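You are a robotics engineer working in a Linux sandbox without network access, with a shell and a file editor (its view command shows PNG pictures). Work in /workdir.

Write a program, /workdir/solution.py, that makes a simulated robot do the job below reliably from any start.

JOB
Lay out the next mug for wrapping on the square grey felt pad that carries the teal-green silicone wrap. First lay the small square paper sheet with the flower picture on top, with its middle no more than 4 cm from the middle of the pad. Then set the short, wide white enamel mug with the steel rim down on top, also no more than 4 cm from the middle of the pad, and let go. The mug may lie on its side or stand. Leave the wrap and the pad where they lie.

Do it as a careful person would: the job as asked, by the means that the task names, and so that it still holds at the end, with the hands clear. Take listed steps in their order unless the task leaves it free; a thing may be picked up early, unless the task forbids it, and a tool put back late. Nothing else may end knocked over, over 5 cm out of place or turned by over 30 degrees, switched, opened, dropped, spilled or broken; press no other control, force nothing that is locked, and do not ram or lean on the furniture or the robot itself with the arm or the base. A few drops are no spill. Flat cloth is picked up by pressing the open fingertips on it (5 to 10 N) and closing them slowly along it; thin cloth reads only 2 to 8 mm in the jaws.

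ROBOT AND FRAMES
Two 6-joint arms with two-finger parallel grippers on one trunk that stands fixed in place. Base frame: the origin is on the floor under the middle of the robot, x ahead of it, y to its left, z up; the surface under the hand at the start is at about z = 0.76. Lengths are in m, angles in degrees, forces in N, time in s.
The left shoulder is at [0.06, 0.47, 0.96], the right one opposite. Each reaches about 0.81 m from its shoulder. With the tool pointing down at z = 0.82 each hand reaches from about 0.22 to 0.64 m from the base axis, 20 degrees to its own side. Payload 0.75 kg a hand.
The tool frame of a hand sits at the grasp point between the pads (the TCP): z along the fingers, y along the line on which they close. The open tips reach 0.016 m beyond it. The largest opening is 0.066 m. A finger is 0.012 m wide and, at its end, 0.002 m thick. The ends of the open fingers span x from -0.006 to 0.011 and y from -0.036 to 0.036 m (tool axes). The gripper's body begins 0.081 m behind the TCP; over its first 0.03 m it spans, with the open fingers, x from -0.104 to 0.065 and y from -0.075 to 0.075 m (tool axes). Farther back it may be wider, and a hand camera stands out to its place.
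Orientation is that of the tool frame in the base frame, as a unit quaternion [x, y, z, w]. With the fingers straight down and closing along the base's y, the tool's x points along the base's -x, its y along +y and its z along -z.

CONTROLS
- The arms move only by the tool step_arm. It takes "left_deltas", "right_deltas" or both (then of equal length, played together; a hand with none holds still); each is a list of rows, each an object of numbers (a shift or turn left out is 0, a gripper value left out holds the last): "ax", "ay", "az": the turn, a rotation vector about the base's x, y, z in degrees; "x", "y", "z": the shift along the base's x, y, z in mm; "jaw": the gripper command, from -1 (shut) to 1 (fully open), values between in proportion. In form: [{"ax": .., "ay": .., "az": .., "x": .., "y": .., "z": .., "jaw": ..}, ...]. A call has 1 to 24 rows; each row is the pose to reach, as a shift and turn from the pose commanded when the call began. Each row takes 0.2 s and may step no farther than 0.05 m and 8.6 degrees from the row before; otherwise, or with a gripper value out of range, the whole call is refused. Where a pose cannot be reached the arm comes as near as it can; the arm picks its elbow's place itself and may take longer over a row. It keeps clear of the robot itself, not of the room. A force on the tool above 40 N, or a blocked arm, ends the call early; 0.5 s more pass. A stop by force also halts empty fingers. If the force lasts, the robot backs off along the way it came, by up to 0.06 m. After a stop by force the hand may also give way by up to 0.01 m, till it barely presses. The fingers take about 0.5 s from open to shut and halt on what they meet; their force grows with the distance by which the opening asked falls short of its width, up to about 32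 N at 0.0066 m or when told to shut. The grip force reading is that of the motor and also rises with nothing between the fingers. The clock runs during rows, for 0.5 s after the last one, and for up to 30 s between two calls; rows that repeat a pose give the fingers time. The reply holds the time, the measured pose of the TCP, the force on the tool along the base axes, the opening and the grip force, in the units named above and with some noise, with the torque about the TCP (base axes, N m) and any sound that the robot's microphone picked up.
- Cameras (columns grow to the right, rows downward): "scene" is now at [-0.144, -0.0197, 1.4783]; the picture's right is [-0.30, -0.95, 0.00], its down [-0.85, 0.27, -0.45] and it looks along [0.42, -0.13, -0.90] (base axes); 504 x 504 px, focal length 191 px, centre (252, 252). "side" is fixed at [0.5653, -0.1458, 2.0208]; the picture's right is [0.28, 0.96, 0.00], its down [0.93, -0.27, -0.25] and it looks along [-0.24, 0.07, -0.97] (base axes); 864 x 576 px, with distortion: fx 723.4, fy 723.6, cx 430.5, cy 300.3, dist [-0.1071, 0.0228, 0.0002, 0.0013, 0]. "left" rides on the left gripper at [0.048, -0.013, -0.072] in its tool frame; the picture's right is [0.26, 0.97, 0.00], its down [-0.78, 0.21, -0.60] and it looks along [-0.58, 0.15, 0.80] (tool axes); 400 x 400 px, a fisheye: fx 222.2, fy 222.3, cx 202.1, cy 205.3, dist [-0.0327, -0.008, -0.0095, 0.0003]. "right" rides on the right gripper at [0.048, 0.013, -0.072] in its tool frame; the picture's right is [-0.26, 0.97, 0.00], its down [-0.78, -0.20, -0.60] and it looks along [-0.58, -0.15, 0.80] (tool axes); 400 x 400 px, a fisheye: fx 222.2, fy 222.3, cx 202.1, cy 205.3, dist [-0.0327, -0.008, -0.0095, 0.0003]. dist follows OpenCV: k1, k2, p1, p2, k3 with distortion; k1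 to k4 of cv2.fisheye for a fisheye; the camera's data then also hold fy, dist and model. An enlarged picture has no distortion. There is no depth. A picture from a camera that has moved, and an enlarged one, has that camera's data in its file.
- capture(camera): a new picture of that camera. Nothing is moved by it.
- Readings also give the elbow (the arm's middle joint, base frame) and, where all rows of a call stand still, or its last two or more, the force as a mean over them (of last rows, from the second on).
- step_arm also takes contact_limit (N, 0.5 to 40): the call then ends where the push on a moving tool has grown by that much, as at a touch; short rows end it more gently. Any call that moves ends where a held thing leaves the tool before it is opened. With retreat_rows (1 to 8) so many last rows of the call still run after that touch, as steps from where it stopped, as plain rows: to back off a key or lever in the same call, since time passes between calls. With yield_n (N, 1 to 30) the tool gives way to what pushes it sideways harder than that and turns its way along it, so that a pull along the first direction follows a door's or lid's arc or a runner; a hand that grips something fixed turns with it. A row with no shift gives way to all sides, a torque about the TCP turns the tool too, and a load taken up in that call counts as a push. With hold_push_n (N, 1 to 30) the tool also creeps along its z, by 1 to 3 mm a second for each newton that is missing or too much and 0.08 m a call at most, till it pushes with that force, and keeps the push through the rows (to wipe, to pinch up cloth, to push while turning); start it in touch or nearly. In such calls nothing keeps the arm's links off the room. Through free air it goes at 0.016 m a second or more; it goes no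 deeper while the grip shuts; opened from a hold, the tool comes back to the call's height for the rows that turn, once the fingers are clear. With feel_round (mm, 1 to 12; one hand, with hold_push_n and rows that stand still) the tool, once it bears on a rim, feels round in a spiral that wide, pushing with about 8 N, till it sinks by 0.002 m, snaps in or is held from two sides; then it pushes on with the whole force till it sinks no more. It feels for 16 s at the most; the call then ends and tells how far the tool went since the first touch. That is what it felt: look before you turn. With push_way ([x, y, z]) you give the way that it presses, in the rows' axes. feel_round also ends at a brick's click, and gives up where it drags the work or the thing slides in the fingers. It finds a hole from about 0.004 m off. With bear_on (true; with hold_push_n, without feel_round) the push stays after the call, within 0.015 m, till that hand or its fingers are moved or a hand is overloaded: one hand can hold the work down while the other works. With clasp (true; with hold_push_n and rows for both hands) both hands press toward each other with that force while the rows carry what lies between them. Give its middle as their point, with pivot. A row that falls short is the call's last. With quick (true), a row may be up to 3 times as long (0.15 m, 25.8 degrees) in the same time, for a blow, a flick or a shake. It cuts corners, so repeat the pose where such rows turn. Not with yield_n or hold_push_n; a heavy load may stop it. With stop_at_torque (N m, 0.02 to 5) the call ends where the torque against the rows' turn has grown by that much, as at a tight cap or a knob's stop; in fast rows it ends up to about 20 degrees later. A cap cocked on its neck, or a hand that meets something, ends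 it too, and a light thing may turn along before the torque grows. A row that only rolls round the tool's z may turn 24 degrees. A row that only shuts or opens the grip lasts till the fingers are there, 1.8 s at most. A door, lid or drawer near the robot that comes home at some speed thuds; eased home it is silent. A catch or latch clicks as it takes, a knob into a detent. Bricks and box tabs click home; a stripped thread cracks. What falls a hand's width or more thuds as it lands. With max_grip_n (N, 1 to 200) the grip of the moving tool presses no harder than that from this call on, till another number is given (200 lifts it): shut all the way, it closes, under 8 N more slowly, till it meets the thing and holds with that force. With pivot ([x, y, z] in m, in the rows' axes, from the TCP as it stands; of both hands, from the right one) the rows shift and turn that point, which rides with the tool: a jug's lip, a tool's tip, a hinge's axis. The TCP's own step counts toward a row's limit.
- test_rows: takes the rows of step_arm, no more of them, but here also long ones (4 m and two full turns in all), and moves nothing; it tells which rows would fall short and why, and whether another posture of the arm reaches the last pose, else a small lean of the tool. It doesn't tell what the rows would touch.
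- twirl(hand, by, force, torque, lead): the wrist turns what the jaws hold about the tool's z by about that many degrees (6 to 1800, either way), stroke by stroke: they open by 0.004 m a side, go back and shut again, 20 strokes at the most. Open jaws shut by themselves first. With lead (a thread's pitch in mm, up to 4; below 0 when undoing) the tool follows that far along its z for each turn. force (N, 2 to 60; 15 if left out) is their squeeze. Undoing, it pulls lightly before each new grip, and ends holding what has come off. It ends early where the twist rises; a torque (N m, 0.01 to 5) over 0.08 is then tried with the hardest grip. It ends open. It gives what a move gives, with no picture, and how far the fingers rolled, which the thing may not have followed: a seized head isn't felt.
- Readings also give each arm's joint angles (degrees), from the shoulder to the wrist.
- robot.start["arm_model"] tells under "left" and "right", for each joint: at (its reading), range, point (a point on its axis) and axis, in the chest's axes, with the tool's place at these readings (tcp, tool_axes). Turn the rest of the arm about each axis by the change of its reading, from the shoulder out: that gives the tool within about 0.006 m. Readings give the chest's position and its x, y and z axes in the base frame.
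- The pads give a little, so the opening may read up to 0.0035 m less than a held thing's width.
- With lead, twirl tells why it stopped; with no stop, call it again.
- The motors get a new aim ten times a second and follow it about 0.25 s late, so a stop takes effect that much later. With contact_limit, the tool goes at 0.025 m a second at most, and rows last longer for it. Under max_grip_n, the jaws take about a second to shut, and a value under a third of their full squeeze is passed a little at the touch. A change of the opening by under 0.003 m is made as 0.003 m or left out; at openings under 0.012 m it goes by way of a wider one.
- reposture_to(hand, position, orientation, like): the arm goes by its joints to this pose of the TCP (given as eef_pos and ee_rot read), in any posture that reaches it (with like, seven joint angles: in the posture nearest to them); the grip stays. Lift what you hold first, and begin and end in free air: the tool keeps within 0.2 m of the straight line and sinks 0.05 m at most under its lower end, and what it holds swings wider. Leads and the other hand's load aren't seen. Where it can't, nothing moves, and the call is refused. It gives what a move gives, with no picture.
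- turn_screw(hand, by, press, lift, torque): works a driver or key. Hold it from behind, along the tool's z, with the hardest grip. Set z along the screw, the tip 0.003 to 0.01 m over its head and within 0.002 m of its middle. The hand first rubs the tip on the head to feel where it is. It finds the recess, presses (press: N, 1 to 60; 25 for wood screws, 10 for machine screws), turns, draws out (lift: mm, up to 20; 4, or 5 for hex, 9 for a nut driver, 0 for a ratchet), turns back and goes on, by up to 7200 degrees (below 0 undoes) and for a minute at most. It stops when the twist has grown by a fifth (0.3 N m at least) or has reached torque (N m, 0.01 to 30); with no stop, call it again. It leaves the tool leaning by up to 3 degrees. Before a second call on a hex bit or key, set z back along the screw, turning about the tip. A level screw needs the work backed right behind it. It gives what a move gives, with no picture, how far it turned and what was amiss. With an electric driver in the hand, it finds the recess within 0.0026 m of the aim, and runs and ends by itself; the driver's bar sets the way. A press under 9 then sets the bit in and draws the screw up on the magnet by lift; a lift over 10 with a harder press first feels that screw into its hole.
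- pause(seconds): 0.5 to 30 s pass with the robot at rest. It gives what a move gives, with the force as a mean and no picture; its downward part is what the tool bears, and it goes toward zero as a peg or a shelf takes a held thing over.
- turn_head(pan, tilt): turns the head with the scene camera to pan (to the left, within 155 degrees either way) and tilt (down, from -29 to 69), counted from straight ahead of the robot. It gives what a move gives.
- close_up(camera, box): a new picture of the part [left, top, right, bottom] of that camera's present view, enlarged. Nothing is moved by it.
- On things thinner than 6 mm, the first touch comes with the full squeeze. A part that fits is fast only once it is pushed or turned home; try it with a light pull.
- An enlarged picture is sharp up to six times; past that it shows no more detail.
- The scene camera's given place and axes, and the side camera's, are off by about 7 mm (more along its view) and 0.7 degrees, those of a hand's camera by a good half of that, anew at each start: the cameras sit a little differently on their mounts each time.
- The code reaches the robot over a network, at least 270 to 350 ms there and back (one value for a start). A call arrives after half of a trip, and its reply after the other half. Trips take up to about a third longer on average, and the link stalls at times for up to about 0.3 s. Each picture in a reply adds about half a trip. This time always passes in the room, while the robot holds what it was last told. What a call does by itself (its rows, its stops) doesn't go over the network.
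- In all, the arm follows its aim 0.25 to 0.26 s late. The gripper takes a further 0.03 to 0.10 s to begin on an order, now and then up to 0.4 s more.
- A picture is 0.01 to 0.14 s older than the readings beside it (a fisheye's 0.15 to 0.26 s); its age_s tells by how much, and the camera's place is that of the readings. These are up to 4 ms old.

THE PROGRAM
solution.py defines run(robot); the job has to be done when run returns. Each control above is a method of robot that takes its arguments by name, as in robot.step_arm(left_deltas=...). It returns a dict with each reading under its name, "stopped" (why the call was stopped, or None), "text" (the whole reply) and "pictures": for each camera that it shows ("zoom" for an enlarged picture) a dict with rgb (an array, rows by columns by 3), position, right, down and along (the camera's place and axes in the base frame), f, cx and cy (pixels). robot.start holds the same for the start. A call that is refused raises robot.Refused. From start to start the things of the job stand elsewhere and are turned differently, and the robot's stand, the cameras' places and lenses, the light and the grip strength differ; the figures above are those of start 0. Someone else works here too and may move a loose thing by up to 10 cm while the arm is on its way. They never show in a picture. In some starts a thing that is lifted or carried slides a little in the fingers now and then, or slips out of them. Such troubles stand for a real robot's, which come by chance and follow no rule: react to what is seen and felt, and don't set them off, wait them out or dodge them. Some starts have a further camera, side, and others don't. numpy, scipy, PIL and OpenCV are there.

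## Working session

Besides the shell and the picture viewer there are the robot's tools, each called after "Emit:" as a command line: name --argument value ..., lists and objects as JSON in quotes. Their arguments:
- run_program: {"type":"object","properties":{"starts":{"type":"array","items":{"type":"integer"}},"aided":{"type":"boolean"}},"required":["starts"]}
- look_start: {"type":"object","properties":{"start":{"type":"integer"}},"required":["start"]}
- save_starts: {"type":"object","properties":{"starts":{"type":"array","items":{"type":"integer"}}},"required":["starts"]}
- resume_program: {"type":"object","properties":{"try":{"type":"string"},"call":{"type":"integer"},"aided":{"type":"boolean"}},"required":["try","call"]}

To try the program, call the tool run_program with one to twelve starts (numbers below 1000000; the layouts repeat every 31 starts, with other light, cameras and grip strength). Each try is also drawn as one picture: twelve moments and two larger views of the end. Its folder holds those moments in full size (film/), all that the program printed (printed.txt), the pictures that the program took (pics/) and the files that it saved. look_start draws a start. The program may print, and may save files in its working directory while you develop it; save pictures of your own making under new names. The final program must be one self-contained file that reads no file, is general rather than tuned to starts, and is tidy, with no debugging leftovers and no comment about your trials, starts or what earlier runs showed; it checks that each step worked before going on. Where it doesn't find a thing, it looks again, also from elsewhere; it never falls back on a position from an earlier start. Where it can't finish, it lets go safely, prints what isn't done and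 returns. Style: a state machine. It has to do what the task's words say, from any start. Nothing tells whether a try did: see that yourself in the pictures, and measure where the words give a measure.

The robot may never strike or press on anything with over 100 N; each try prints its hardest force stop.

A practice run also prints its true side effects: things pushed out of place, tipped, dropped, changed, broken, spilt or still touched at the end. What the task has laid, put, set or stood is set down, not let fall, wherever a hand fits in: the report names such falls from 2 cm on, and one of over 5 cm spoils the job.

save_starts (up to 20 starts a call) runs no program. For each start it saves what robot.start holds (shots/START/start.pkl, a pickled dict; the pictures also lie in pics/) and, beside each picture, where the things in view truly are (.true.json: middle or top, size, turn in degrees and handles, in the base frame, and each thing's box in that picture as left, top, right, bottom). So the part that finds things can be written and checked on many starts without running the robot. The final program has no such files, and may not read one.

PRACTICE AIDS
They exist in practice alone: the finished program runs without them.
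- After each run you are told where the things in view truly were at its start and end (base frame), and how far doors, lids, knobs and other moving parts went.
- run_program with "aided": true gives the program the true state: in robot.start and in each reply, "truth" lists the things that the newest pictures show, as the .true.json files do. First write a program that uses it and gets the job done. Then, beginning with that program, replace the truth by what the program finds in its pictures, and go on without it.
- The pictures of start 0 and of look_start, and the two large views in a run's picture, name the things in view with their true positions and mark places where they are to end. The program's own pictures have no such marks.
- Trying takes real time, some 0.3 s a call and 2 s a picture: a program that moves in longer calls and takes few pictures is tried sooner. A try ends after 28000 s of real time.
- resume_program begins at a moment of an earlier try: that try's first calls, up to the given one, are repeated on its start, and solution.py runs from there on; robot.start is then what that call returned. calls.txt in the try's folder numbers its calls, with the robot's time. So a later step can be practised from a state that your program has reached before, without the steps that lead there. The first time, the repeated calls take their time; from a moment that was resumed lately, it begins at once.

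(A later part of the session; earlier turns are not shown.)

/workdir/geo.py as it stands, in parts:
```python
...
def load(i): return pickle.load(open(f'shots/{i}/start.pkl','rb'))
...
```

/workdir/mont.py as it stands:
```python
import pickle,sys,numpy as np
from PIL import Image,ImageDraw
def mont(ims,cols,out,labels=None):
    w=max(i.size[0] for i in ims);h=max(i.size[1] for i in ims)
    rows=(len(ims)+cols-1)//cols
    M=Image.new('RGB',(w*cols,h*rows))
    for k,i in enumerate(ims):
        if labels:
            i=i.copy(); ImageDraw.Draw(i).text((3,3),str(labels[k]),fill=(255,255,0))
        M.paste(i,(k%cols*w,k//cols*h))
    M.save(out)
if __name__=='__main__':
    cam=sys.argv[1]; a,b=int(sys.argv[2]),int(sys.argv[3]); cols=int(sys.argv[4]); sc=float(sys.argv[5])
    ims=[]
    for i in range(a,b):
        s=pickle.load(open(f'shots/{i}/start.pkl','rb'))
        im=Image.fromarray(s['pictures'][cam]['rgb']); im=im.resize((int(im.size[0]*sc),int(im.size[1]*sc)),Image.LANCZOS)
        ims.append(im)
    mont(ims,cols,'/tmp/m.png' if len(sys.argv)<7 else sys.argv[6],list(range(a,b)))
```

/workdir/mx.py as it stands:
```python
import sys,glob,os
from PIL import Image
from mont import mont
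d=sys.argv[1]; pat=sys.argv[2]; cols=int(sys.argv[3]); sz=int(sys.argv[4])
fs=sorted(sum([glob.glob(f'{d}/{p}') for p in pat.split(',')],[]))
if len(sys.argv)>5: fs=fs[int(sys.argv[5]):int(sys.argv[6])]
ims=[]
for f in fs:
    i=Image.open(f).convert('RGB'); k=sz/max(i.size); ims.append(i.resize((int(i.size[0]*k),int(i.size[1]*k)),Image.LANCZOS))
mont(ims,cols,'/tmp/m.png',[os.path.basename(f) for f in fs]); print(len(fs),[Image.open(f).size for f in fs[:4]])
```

View /tmp/m.png

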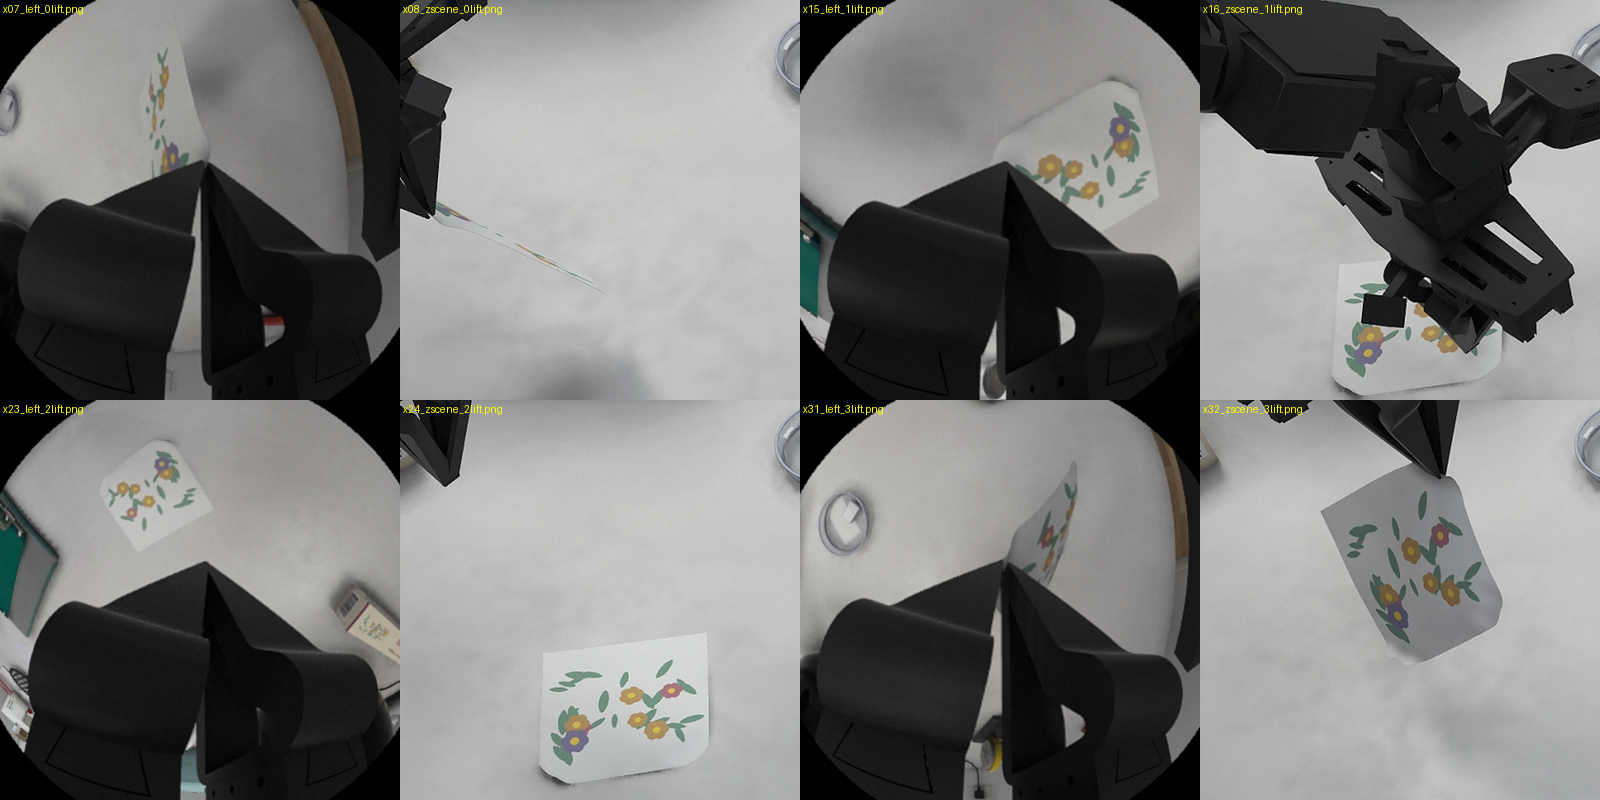

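```bash
cd /workdir; ls runs/008_start7/pics | head -12; cat runs/008_start7/pics/$(ls runs/008_start7/pics | grep json | sed -n 6p); echo; head -20 runs/008_start7/calls.txt; cat runs/008_start7/printed.txt | head -40; python -c "
import pickle
s=pickle.load(open('shots/0/start.pkl','rb'))
print(s.keys())
import json
print(json.dumps(s['arm_model']['left'],default=lambda a:a.tolist()))
print(s['text'][:1500])
"
```

```text
000_left.json
000_left.png
000_right.json
000_right.png
000_scene.json
000_scene.png
000_side.json
000_side.png
002_zoom.json
002_zoom.png
005_left.json
005_left.png
{"position": [0.3505, 0.2515, 0.9027], "right": [-0.2526, 0.9676, 0.0076], "down": [0.7766, 0.1981, 0.5982], "along": [0.5773, 0.1571, -0.8014], "f": 222.2, "cx": 202.1, "cy": 205.3, "fy": 222.3, "dist": [-0.0327, -0.008, -0.0095, 0.0003], "model": "fisheye", "age_s": 0.181}
1 1.9 s step_arm
2 2.2 s close_up
3 5.5 s step_arm
4 5.8 s capture
5 8.0 s step_arm
6 8.2 s capture
7 11.1 s step_arm
8 11.4 s capture
9 13.1 s step_arm
10 13.4 s capture
11 15.9 s step_arm
12 18.4 s step_arm
13 18.6 s capture
14 22.5 s step_arm
15 26.4 s step_arm
16 26.6 s capture
17 27.2 s close_up
18 29.3 s step_arm
19 32.7 s step_arm
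20 34.9 s step_arm
dict_keys(['stopped', 'text', 't', 'left_eef_pos', 'left_ee_rot', 'left_ft_force', 'left_wrist_torque', 'left_opening', 'left_finger_force', 'left_joint angles', 'left_elbow', 'right_eef_pos', 'right_ee_rot', 'right_ft_force', 'right_wrist_torque', 'right_opening', 'right_finger_force', 'right_joint angles', 'right_elbow', 'chest position', 'chest axes', 'head pan, tilt', 'pictures', 'arm_model'])
{"at": [51.24, 13.52, 0.0, 80.74, 0.07, 86.46, 51.13], "range": [[-175.0, 175.0], [-104.0, 70.0], [0.0, 0.0], [2.0, 178.0], [-175.0, 175.0], [-105.0, 126.0], [-175.0, 175.0]], "point": [[0.06, 0.47, -0.0481], [0.06, 0.47, 0.0], [0.06, 0.47, 0.0], [0.1402, 0.3701, 0.2778], [0.265, 0.2146, 0.2629], [0.3274, 0.1368, 0.2554], [0.3265, 0.1378, 0.1507]], "axis": [[0.0, 0.0, -1.0], [0.7798, 0.626, 0.0], [0.0, 0.0, 0.0], [0.7798, 0.626, 0.0], [-0.6243, 0.7777, 0.0744], [0.7798, 0.6261, -0.0012], [0.0088, -0.0091, 0.9999]], "slides": [false, false, false, false, false, false, false], "tcp": [0.3258, 0.1387, 0.0557], "tool_axes": [[-1.0, 0.0011, 0.008], [0.0011, 1.0, 0.0091], [-0.008, 0.0091, -0.9999]]}
t: 0.0
left_eef_pos: [0.3258, 0.1385, 1.0157]
left_ee_rot: [0.001, 1.0, 0.004, -0.004]
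left_ft_force: [0.5, 0.0, -0.1]
left_wrist_torque: [-0.03, 0.0, 0.0]
left_opening: 0.066
left_finger_force: 0.1
left_joint angles: [51.2, 13.5, 0.0, 80.7, 0.1, 86.5, 51.1]
left_elbow: [0.1401, 0.3699, 1.238]
right_eef_pos: [0.3321, -0.1223, 1.0104]
right_ee_rot: [0.0, 1.0, -0.004, -0.003]
right_ft_force: [-0.9, 0.6, 0.4]
right_wrist_torque: [0.02, -0.09, -0.01]
right_opening: 0.066
right_finger_force: 0.1
right_joint angles: [52.0, 17.0, 0.0, 76.8, 0.0, 86.9, 51.9]
right_elbow: [0.1491, -0.3559, 1.2298]
chest position: [-0.0001, 0.0001, 0.9599]
chest axes: [[1.0, 0.0, 0.0], [0.0, 1.0, 0.0], [0.0, 0.0, 1.0]]
head pan, tilt: [-17.4, 63.6]
```

```bash
cd /workdir; cat lay.py; python - <<'E'
import json,glob,numpy as np
for i in range(31):
    T={}
    for f in glob.glob(f'shots/{i}/pics/*.true.json'):
        t=json.load(open(f)); t=t.get('things',t) if isinstance(t,dict) else t
        for a in t: T[a['name']]=a
    s,p,m=T['coaster transfer sheet'],T['pressing pad'],T['enamel mug']
    w=[v for k,v in T.items() if 'wrap' in k]
    print(i,s['centre'],p['centre'],p.get('yaw_deg',p.get('yaw')),m['centre'],m.get('yaw_deg',m.get('yaw')),[(a['name'],np.round(np.array(a['centre'])-p['centre'],3).tolist()) for a in w])
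print(s);print(p);print(m);print(w)
E
```

```text
import pickle,json,glob,os,numpy as np
for i in range(40):
    d=f'shots/{i}'
    if not os.path.exists(d): continue
    s=pickle.load(open(d+'/start.pkl','rb'))
    T={}
    for f in glob.glob(d+'/pics/*.true.json'):
        for t in json.load(open(f))['things']: T[t['name']]=t
    g=lambda n:T.get(n,{})
    sh=g('coaster transfer sheet');p=g('pressing pad');m=g('enamel mug')
    c=np.array(sh.get('own_corners',np.zeros((4,3))));e=c[1]-c[0]
    print(i,list(s['pictures']),'sheet',sh.get('centre'),round(np.degrees(np.arctan2(e[1],e[0]))%90),round(np.linalg.norm(e),3),'pad',p.get('centre'),p.get('yaw'),'mug',m.get('centre'),m.get('yaw'),m.get('size'),m.get('tilt'),s['head pan, tilt'], s['chest position'])
0 [0.4, 0.21, 0.761] [0.35, -0.013, 0.766] 14.0 [0.294, -0.311, 0.799] -162.0 [('teal silicone wrap', [0.0, 0.0, 0.008]), ('teal silicone wrap hook bar', [-0.11, -0.03, 0.01]), ('teal silicone wrap hasp', [0.106, 0.029, 0.02]), ('teal silicone wrap latch bar', [0.107, 0.029, 0.01])]
1 [0.4, 0.21, 0.761] [0.351, 0.008, 0.766] -88.0 [0.415, -0.238, 0.799] 96.0 [('teal silicone wrap hasp', [0.006, -0.11, 0.02]), ('teal silicone wrap hook bar', [-0.006, 0.114, 0.01]), ('teal silicone wrap latch bar', [0.006, -0.111, 0.01]), ('teal silicone wrap', [0.0, 0.0, 0.008])]
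2 [0.4, 0.16, 0.761] [0.38, -0.089, 0.766] -179.0 [0.288, -0.385, 0.799] -41.0 [('teal silicone wrap', [0.0, 0.0, 0.008]), ('teal silicone wrap hook bar', [0.114, 0.004, 0.01]), ('teal silicone wrap hasp', [-0.11, -0.004, 0.02]), ('teal silicone wrap latch bar', [-0.111, -0.004, 0.01])]
3 [0.4, 0.21, 0.761] [0.378, -0.044, 0.766] -180.0 [0.402, -0.345, 0.799] -99.0 [('teal silicone wrap', [0.0, 0.0, 0.008]), ('teal silicone wrap hook bar', [0.114, 0.003, 0.01]), ('teal silicone wrap hasp', [-0.11, -0.003, 0.02]), ('teal silicone wrap latch bar', [-0.111, -0.003, 0.01])]
4 [0.4, 0.21, 0.761] [0.349, -0.022, 0.766] 171.0 [0.335, -0.235, 0.799] -18.0 [('teal silicone wrap', [0.0, 0.0, 0.008]), ('teal silicone wrap hasp', [-0.109, 0.015, 0.02]), ('teal silicone wrap latch bar', [-0.11, 0.015, 0.01]), ('teal silicone wrap hook bar', [0.113, -0.016, 0.01])]
5 [0.4, 0.21, 0.761] [0.346, 0.005, 0.766] -93.0 [0.281, -0.234, 0.799] -149.0 [('teal silicone wrap hook bar', [0.004, 0.114, 0.01]), ('teal silicone wrap hasp', [-0.003, -0.11, 0.02]), ('teal silicone wrap latch bar', [-0.003, -0.111, 0.01]), ('teal silicone wrap', [0.0, 0.0, 0.008])]
6 [0.45, 0.26, 0.761] [0.394, 0.032, 0.766] -159.0 [0.394, -0.197, 0.799] -12.0 [('teal silicone wrap', [0.0, 0.0, 0.008]), ('teal silicone wrap hook bar', [0.106, 0.044, 0.01]), ('teal silicone wrap hasp', [-0.102, -0.042, 0.02]), ('teal silicone wrap latch bar', [-0.103, -0.043, 0.01])]
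7 [0.4, 0.26, 0.761] [0.32, -0.056, 0.766] 110.0 [0.352, -0.3, 0.799] -28.0 [('teal silicone wrap hook bar', [0.041, -0.107, 0.01])]
8 [0.4, 0.16, 0.761] [0.348, -0.081, 0.766] 170.0 [0.273, -0.361, 0.799] 98.0 [('teal silicone wrap hasp', [-0.108, 0.018, 0.02]), ('teal silicone wrap latch bar', [-0.11, 0.018, 0.01]), ('teal silicone wrap', [0.0, 0.0, 0.008]), ('teal silicone wrap hook bar', [0.113, -0.019, 0.01])]
9 [0.4, 0.21, 0.761] [0.387, 0.013, 0.766] 1.0 [0.268, -0.225, 0.799] -39.0 [('teal silicone wrap', [0.0, 0.0, 0.008]), ('teal silicone wrap hasp', [0.11, 0.004, 0.02]), ('teal silicone wrap hook bar', [-0.114, -0.004, 0.01]), ('teal silicone wrap latch bar', [0.111, 0.004, 0.01])]
10 [0.45, 0.21, 0.761] [0.403, -0.042, 0.766] -163.0 [0.455, -0.368, 0.799] -100.0 [('teal silicone wrap hasp', [-0.105, -0.033, 0.02]), ('teal silicone wrap', [0.0, 0.0, 0.008]), ('teal silicone wrap latch bar', [-0.106, -0.034, 0.01]), ('teal silicone wrap hook bar', [0.109, 0.035, 0.01])]
11 [0.4, 0.26, 0.761] [0.335, 0.044, 0.766] 8.0 [0.381, -0.334, 0.799] -62.0 [('teal silicone wrap hasp', [0.109, 0.016, 0.02]), ('teal silicone wrap latch bar', [0.11, 0.017, 0.01]), ('teal silicone wrap', [0.0, 0.0, 0.008]), ('teal silicone wrap hook bar', [-0.113, -0.017, 0.01])]
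12 [0.45, 0.26, 0.761] [0.399, 0.026, 0.766] -14.0 [0.375, -0.217, 0.799] -47.0 [('teal silicone wrap', [0.0, 0.0, 0.008]), ('teal silicone wrap hook bar', [-0.112, 0.025, 0.01]), ('teal silicone wrap hasp', [0.108, -0.024, 0.02]), ('teal silicone wrap latch bar', [0.108, -0.024, 0.01])]
13 [0.45, 0.16, 0.761] [0.39, -0.066, 0.766] 111.0 [0.37, -0.3, 0.799] 162.0 [('teal silicone wrap hasp', [-0.042, 0.102, 0.02]), ('teal silicone wrap latch bar', [-0.042, 0.103, 0.01]), ('teal silicone wrap hook bar', [0.043, -0.106, 0.01]), ('teal silicone wrap', [0.0, 0.0, 0.008])]
14 [0.4, 0.26, 0.761] [0.325, -0.003, 0.766] 8.0 [0.271, -0.233, 0.799] -92.0 [('teal silicone wrap hasp', [0.109, 0.017, 0.02]), ('teal silicone wrap', [0.0, 0.0, 0.008]), ('teal silicone wrap latch bar', [0.11, 0.017, 0.01]), ('teal silicone wrap hook bar', [-0.113, -0.017, 0.01])]
15 [0.45, 0.16, 0.761] [0.357, -0.037, 0.766] -90.0 [0.427, -0.333, 0.799] -33.0 [('teal silicone wrap hook bar', [-0.002, 0.114, 0.01]), ('teal silicone wrap', [0.0, 0.0, 0.008]), ('teal silicone wrap hasp', [0.002, -0.11, 0.02]), ('teal silicone wrap latch bar', [0.002, -0.111, 0.01])]
16 [0.4, 0.21, 0.761] [0.365, -0.028, 0.766] -98.0 [0.309, -0.388, 0.799] -77.0 [('teal silicone wrap hook bar', [0.014, 0.114, 0.01]), ('teal silicone wrap', [0.0, 0.0, 0.008]), ('teal silicone wrap hasp', [-0.013, -0.11, 0.02]), ('teal silicone wrap latch bar', [-0.013, -0.11, 0.01])]
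17 [0.4, 0.26, 0.761] [0.369, 0.031, 0.766] -100.0 [0.252, -0.227, 0.799] 152.0 [('teal silicone wrap hook bar', [0.018, 0.113, 0.01]), ('teal silicone wrap hasp', [-0.017, -0.109, 0.02]), ('teal silicone wrap latch bar', [-0.017, -0.11, 0.01]), ('teal silicone wrap', [0.0, 0.0, 0.008])]
18 [0.4, 0.16, 0.761] [0.309, -0.033, 0.766] -87.0 [0.347, -0.335, 0.799] -48.0 [('teal silicone wrap hook bar', [-0.007, 0.114, 0.01]), ('teal silicone wrap', [0.0, 0.0, 0.008]), ('teal silicone wrap hasp', [0.007, -0.11, 0.02]), ('teal silicone wrap latch bar', [0.007, -0.111, 0.01])]
19 [0.45, 0.21, 0.761] [0.438, -0.029, 0.766] 177.0 [0.41, -0.363, 0.799] -13.0 [('teal silicone wrap hasp', [-0.11, 0.004, 0.02]), ('teal silicone wrap latch bar', [-0.111, 0.004, 0.01]), ('teal silicone wrap', [0.0, 0.0, 0.008]), ('teal silicone wrap hook bar', [0.114, -0.004, 0.01])]
20 [0.45, 0.16, 0.761] [0.354, -0.068, 0.766] -4.0 [0.393, -0.412, 0.799] -54.0 [('teal silicone wrap', [0.0, 0.0, 0.008]), ('teal silicone wrap hasp', [0.11, -0.006, 0.02]), ('teal silicone wrap hook bar', [-0.114, 0.006, 0.01]), ('teal silicone wrap latch bar', [0.111, -0.006, 0.01])]
21 [0.45, 0.21, 0.761] [0.408, -0.035, 0.766] 153.0 [0.4, -0.305, 0.799] 128.0 [('teal silicone wrap hasp', [-0.099, 0.049, 0.02]), ('teal silicone wrap latch bar', [-0.099, 0.049, 0.01]), ('teal silicone wrap', [0.0, 0.0, 0.008]), ('teal silicone wrap hook bar', [0.103, -0.051, 0.01])]
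22 [0.4, 0.21, 0.761] [0.323, 0.024, 0.766] 87.0 [0.321, -0.37, 0.799] 180.0 [('teal silicone wrap hook bar', [-0.005, -0.114, 0.01]), ('teal silicone wrap hasp', [0.004, 0.11, 0.02]), ('teal silicone wrap latch bar', [0.004, 0.111, 0.01]), ('teal silicone wrap', [0.0, 0.0, 0.008])]
23 [0.4, 0.21, 0.761] [0.368, -0.033, 0.766] 83.0 [0.364, -0.293, 0.799] 177.0 [('teal silicone wrap hook bar', [-0.012, -0.114, 0.01]), ('teal silicone wrap hasp', [0.012, 0.11, 0.02]), ('teal silicone wrap latch bar', [0.012, 0.11, 0.01]), ('teal silicone wrap', [0.0, 0.0, 0.008])]
24 [0.45, 0.16, 0.761] [0.359, -0.056, 0.766] 96.0 [0.444, -0.405, 0.799] 103.0 [('teal silicone wrap hook bar', [0.015, -0.114, 0.01]), ('teal silicone wrap hasp', [-0.014, 0.109, 0.02]), ('teal silicone wrap latch bar', [-0.014, 0.11, 0.01]), ('teal silicone wrap', [0.0, 0.0, 0.008])]
25 [0.45, 0.16, 0.761] [0.417, -0.065, 0.766] -106.0 [0.318, -0.385, 0.799] 166.0 [('teal silicone wrap hasp', [-0.028, -0.107, 0.02]), ('teal silicone wrap latch bar', [-0.028, -0.107, 0.01]), ('teal silicone wrap', [0.0, 0.0, 0.008]), ('teal silicone wrap hook bar', [0.029, 0.111, 0.01])]
26 [0.45, 0.16, 0.761] [0.404, -0.061, 0.766] -90.0 [0.434, -0.357, 0.799] 83.0 [('teal silicone wrap hasp', [0.003, -0.11, 0.02]), ('teal silicone wrap latch bar', [0.003, -0.111, 0.01]), ('teal silicone wrap hook bar', [-0.003, 0.114, 0.01]), ('teal silicone wrap', [0.0, 0.0, 0.008])]
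27 [0.45, 0.21, 0.761] [0.36, 0.019, 0.766] 88.0 [0.383, -0.308, 0.799] 51.0 [('teal silicone wrap hasp', [0.002, 0.11, 0.02]), ('teal silicone wrap latch bar', [0.002, 0.111, 0.01]), ('teal silicone wrap hook bar', [-0.003, -0.114, 0.01]), ('teal silicone wrap', [0.0, 0.0, 0.008])]
28 [0.45, 0.21, 0.761] [0.435, 0.003, 0.766] 97.0 [0.368, -0.213, 0.799] -29.0 [('teal silicone wrap hook bar', [0.017, -0.113, 0.01]), ('teal silicone wrap hasp', [-0.016, 0.109, 0.02]), ('teal silicone wrap', [0.0, 0.0, 0.008]), ('teal silicone wrap latch bar', [-0.016, 0.11, 0.01])]
29 [0.4, 0.16, 0.761] [0.368, -0.044, 0.766] 96.0 [0.321, -0.249, 0.799] 171.0 [('teal silicone wrap hasp', [-0.013, 0.109, 0.02]), ('teal silicone wrap latch bar', [-0.013, 0.11, 0.01]), ('teal silicone wrap', [0.0, 0.0, 0.008]), ('teal silicone wrap hook bar', [0.013, -0.114, 0.01])]
30 [0.45, 0.21, 0.761] [0.387, -0.007, 0.766] 164.0 [0.328, -0.326, 0.799] -62.0 [('teal silicone wrap hasp', [-0.107, 0.028, 0.02]), ('teal silicone wrap latch bar', [-0.107, 0.028, 0.01]), ('teal silicone wrap', [0.0, 0.0, 0.008]), ('teal silicone wrap hook bar', [0.111, -0.029, 0.01])]
{'name': 'coaster transfer sheet', 'centre': [0.45, 0.21, 0.761], 'corners': [[0.503, 0.163, 0.761], [0.497, 0.262, 0.762], [0.397, 0.257, 0.762], [0.403, 0.157, 0.762]], 'top_z': 0.762, 'own_corners': [[0.497, 0.262, 0.762], [0.503, 0.163, 0.761], [0.403, 0.157, 0.762], [0.397, 0.257, 0.762]], 'lies_open': 1.0, 'box': [162, 105, 245, 176]}
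{'name': 'pressing pad', 'centre': [0.387, -0.007, 0.766], 'size': [0.25, 0.25, 0.012], 'yaw': 164.0, 'tilt': 0, 'foot_top_z': [0.76, 0.772], 'box': [-27, -28, 186, 177]}
{'name': 'enamel mug', 'centre': [0.328, -0.326, 0.799], 'size': [0.112, 0.083, 0.078], 'yaw': -62.0, 'tilt': 0, 'foot_top_z': [0.76, 0.838]}
[{'name': 'teal silicone wrap hasp', 'centre': [0.28, 0.021, 0.786], 'handles': [[0.285, 0.02, 0.793]], 'moves': 'turns', 'axis': [0.25, 0.97, 0.0], 'pivot': [0.273, 0.023, 0.776], 'now': 124.1, 'shut_open': [0.0, -80.0], 'box': [60, 1, 109, 34]}, {'name': 'teal silicone wrap latch bar', 'centre': [0.28, 0.021, 0.776], 'size': [0.011, 0.119, 0.008], 'yaw': 165.0, 'tilt': 2, 'foot_top_z': [0.772, 0.78], 'box': [26, -16, 142, 65]}, {'name': 'teal silicone wrap', 'centre': [0.387, -0.007, 0.774], 'corners': [[0.503, 0.024, 0.778], [0.301, 0.077, 0.778], [0.271, -0.038, 0.778], [0.472, -0.091, 0.778]], 'top_z': 0.778, 'own_corners': [[0.503, 0.024, 0.778], [0.301, 0.077, 0.778], [0.271, -0.038, 0.778], [0.472, -0.091, 0.778]], 'lies_open': 1.0, 'box': [-1, -10, 138, 168]}, {'name': 'teal silicone wrap hook bar', 'centre': [0.498, -0.036, 0.776], 'size': [0.018, 0.119, 0.008], 'yaw': 165.0, 'tilt': 2, 'foot_top_z': [0.772, 0.78], 'box': [16, 131, 64, 166]}]
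```

```bash
cd /workdir; ls runs/005_start0/*.png | head -30; python mx.py runs/005_start0 'x0[1-8]*.png' 4 450
```

```text
runs/005_start0/film.png
runs/005_start0/x01_zside.png
runs/005_start0/x02_zscene.png
runs/005_start0/x03_zside.png
runs/005_start0/x04_zscene.png
runs/005_start0/x05_zscene.png
runs/005_start0/x06_left.png
runs/005_start0/x07_zleft.png
runs/005_start0/x08_left.png
runs/005_start0/x09_zleft.png
runs/005_start0/x10_right.png
runs/005_start0/x11_right.png
8 [(864, 576), (504, 504), (864, 576), (504, 504)]
```

View /tmp/m.png

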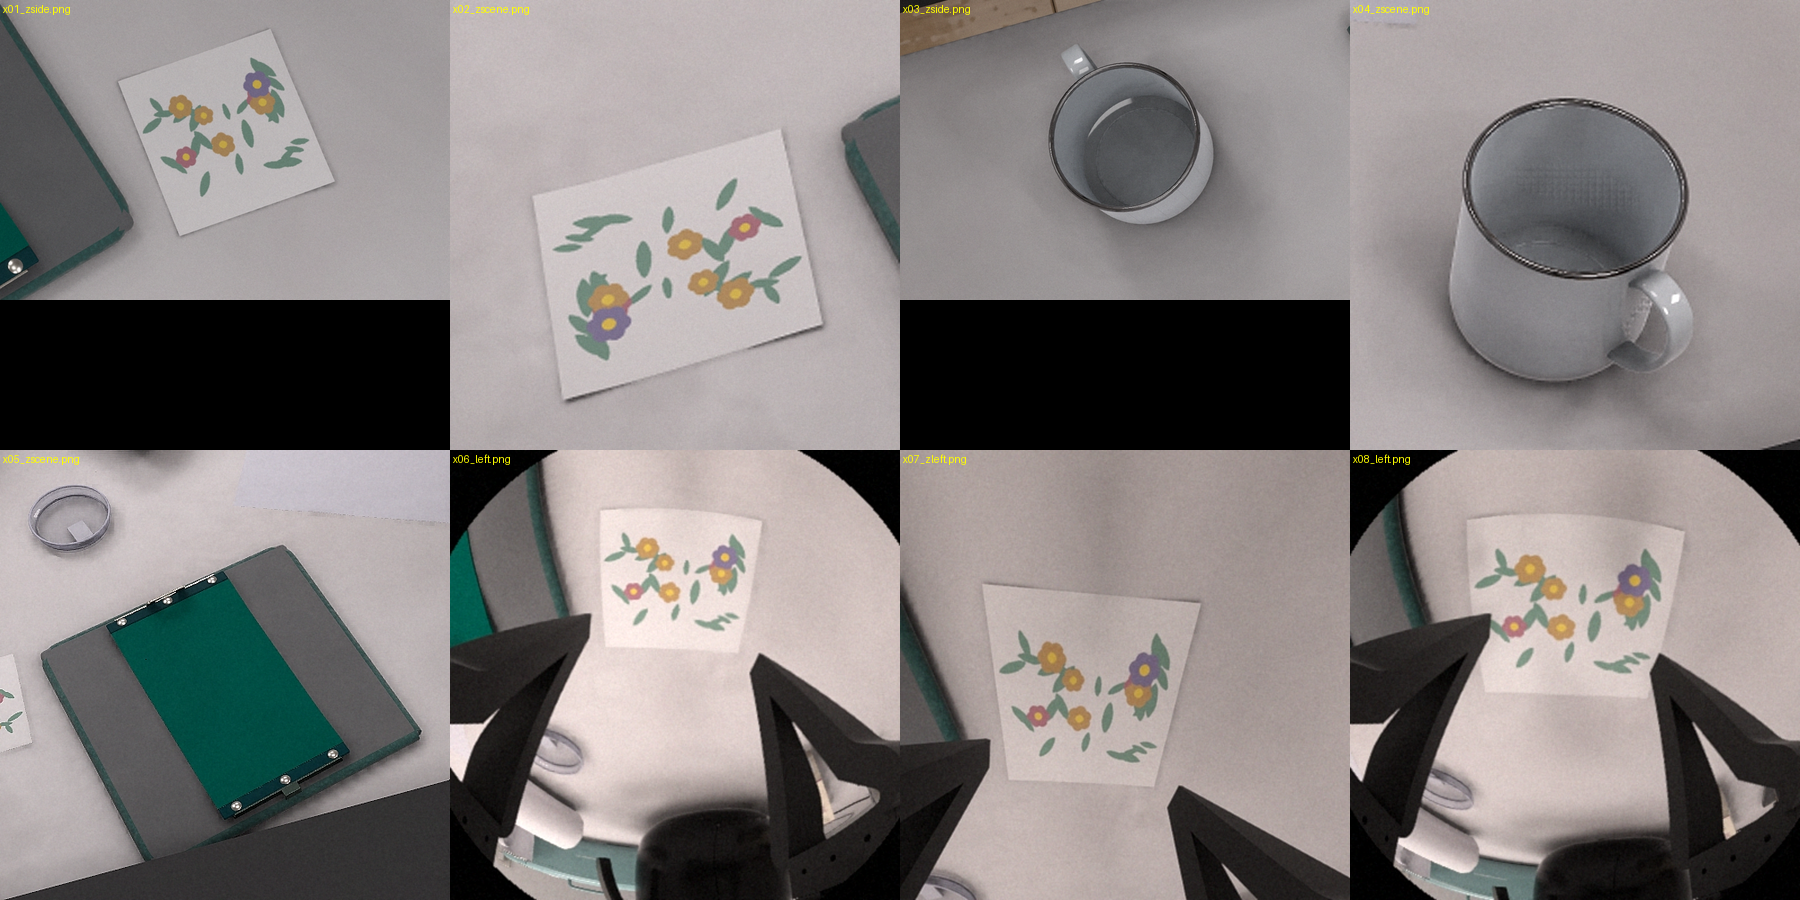

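```bash
cd /workdir; python mx.py runs/005_start0 'x1[01]*.png' 2 600; python - <<'E'
import pickle
for n in ('x10','x11'):
    p,s,t=pickle.load(open(f'/workdir/runs/005_start0/{n}_right.pkl','rb'))
    print(s['right_eef_pos'],s['right_ee_rot'],p['position'],t['enamel mug'])
E
```

```text
2 [(400, 400), (400, 400)]
[0.2924, -0.3119, 0.9853] [0.0, 1.0, 0.003, 0.008] [ 0.2444 -0.2994  1.0565] {'name': 'enamel mug', 'centre': [0.294, -0.311, 0.799], 'size': [0.112, 0.083, 0.078], 'yaw': -162.0, 'tilt': 0, 'foot_top_z': [0.76, 0.838]}
[0.2964, -0.3092, 0.9118] [0.0, 1.0, -0.002, 0.003] [ 0.2487 -0.2967  0.9826] {'name': 'enamel mug', 'centre': [0.294, -0.311, 0.799], 'size': [0.112, 0.083, 0.078], 'yaw': -162.0, 'tilt': 0, 'foot_top_z': [0.76, 0.838]}
```

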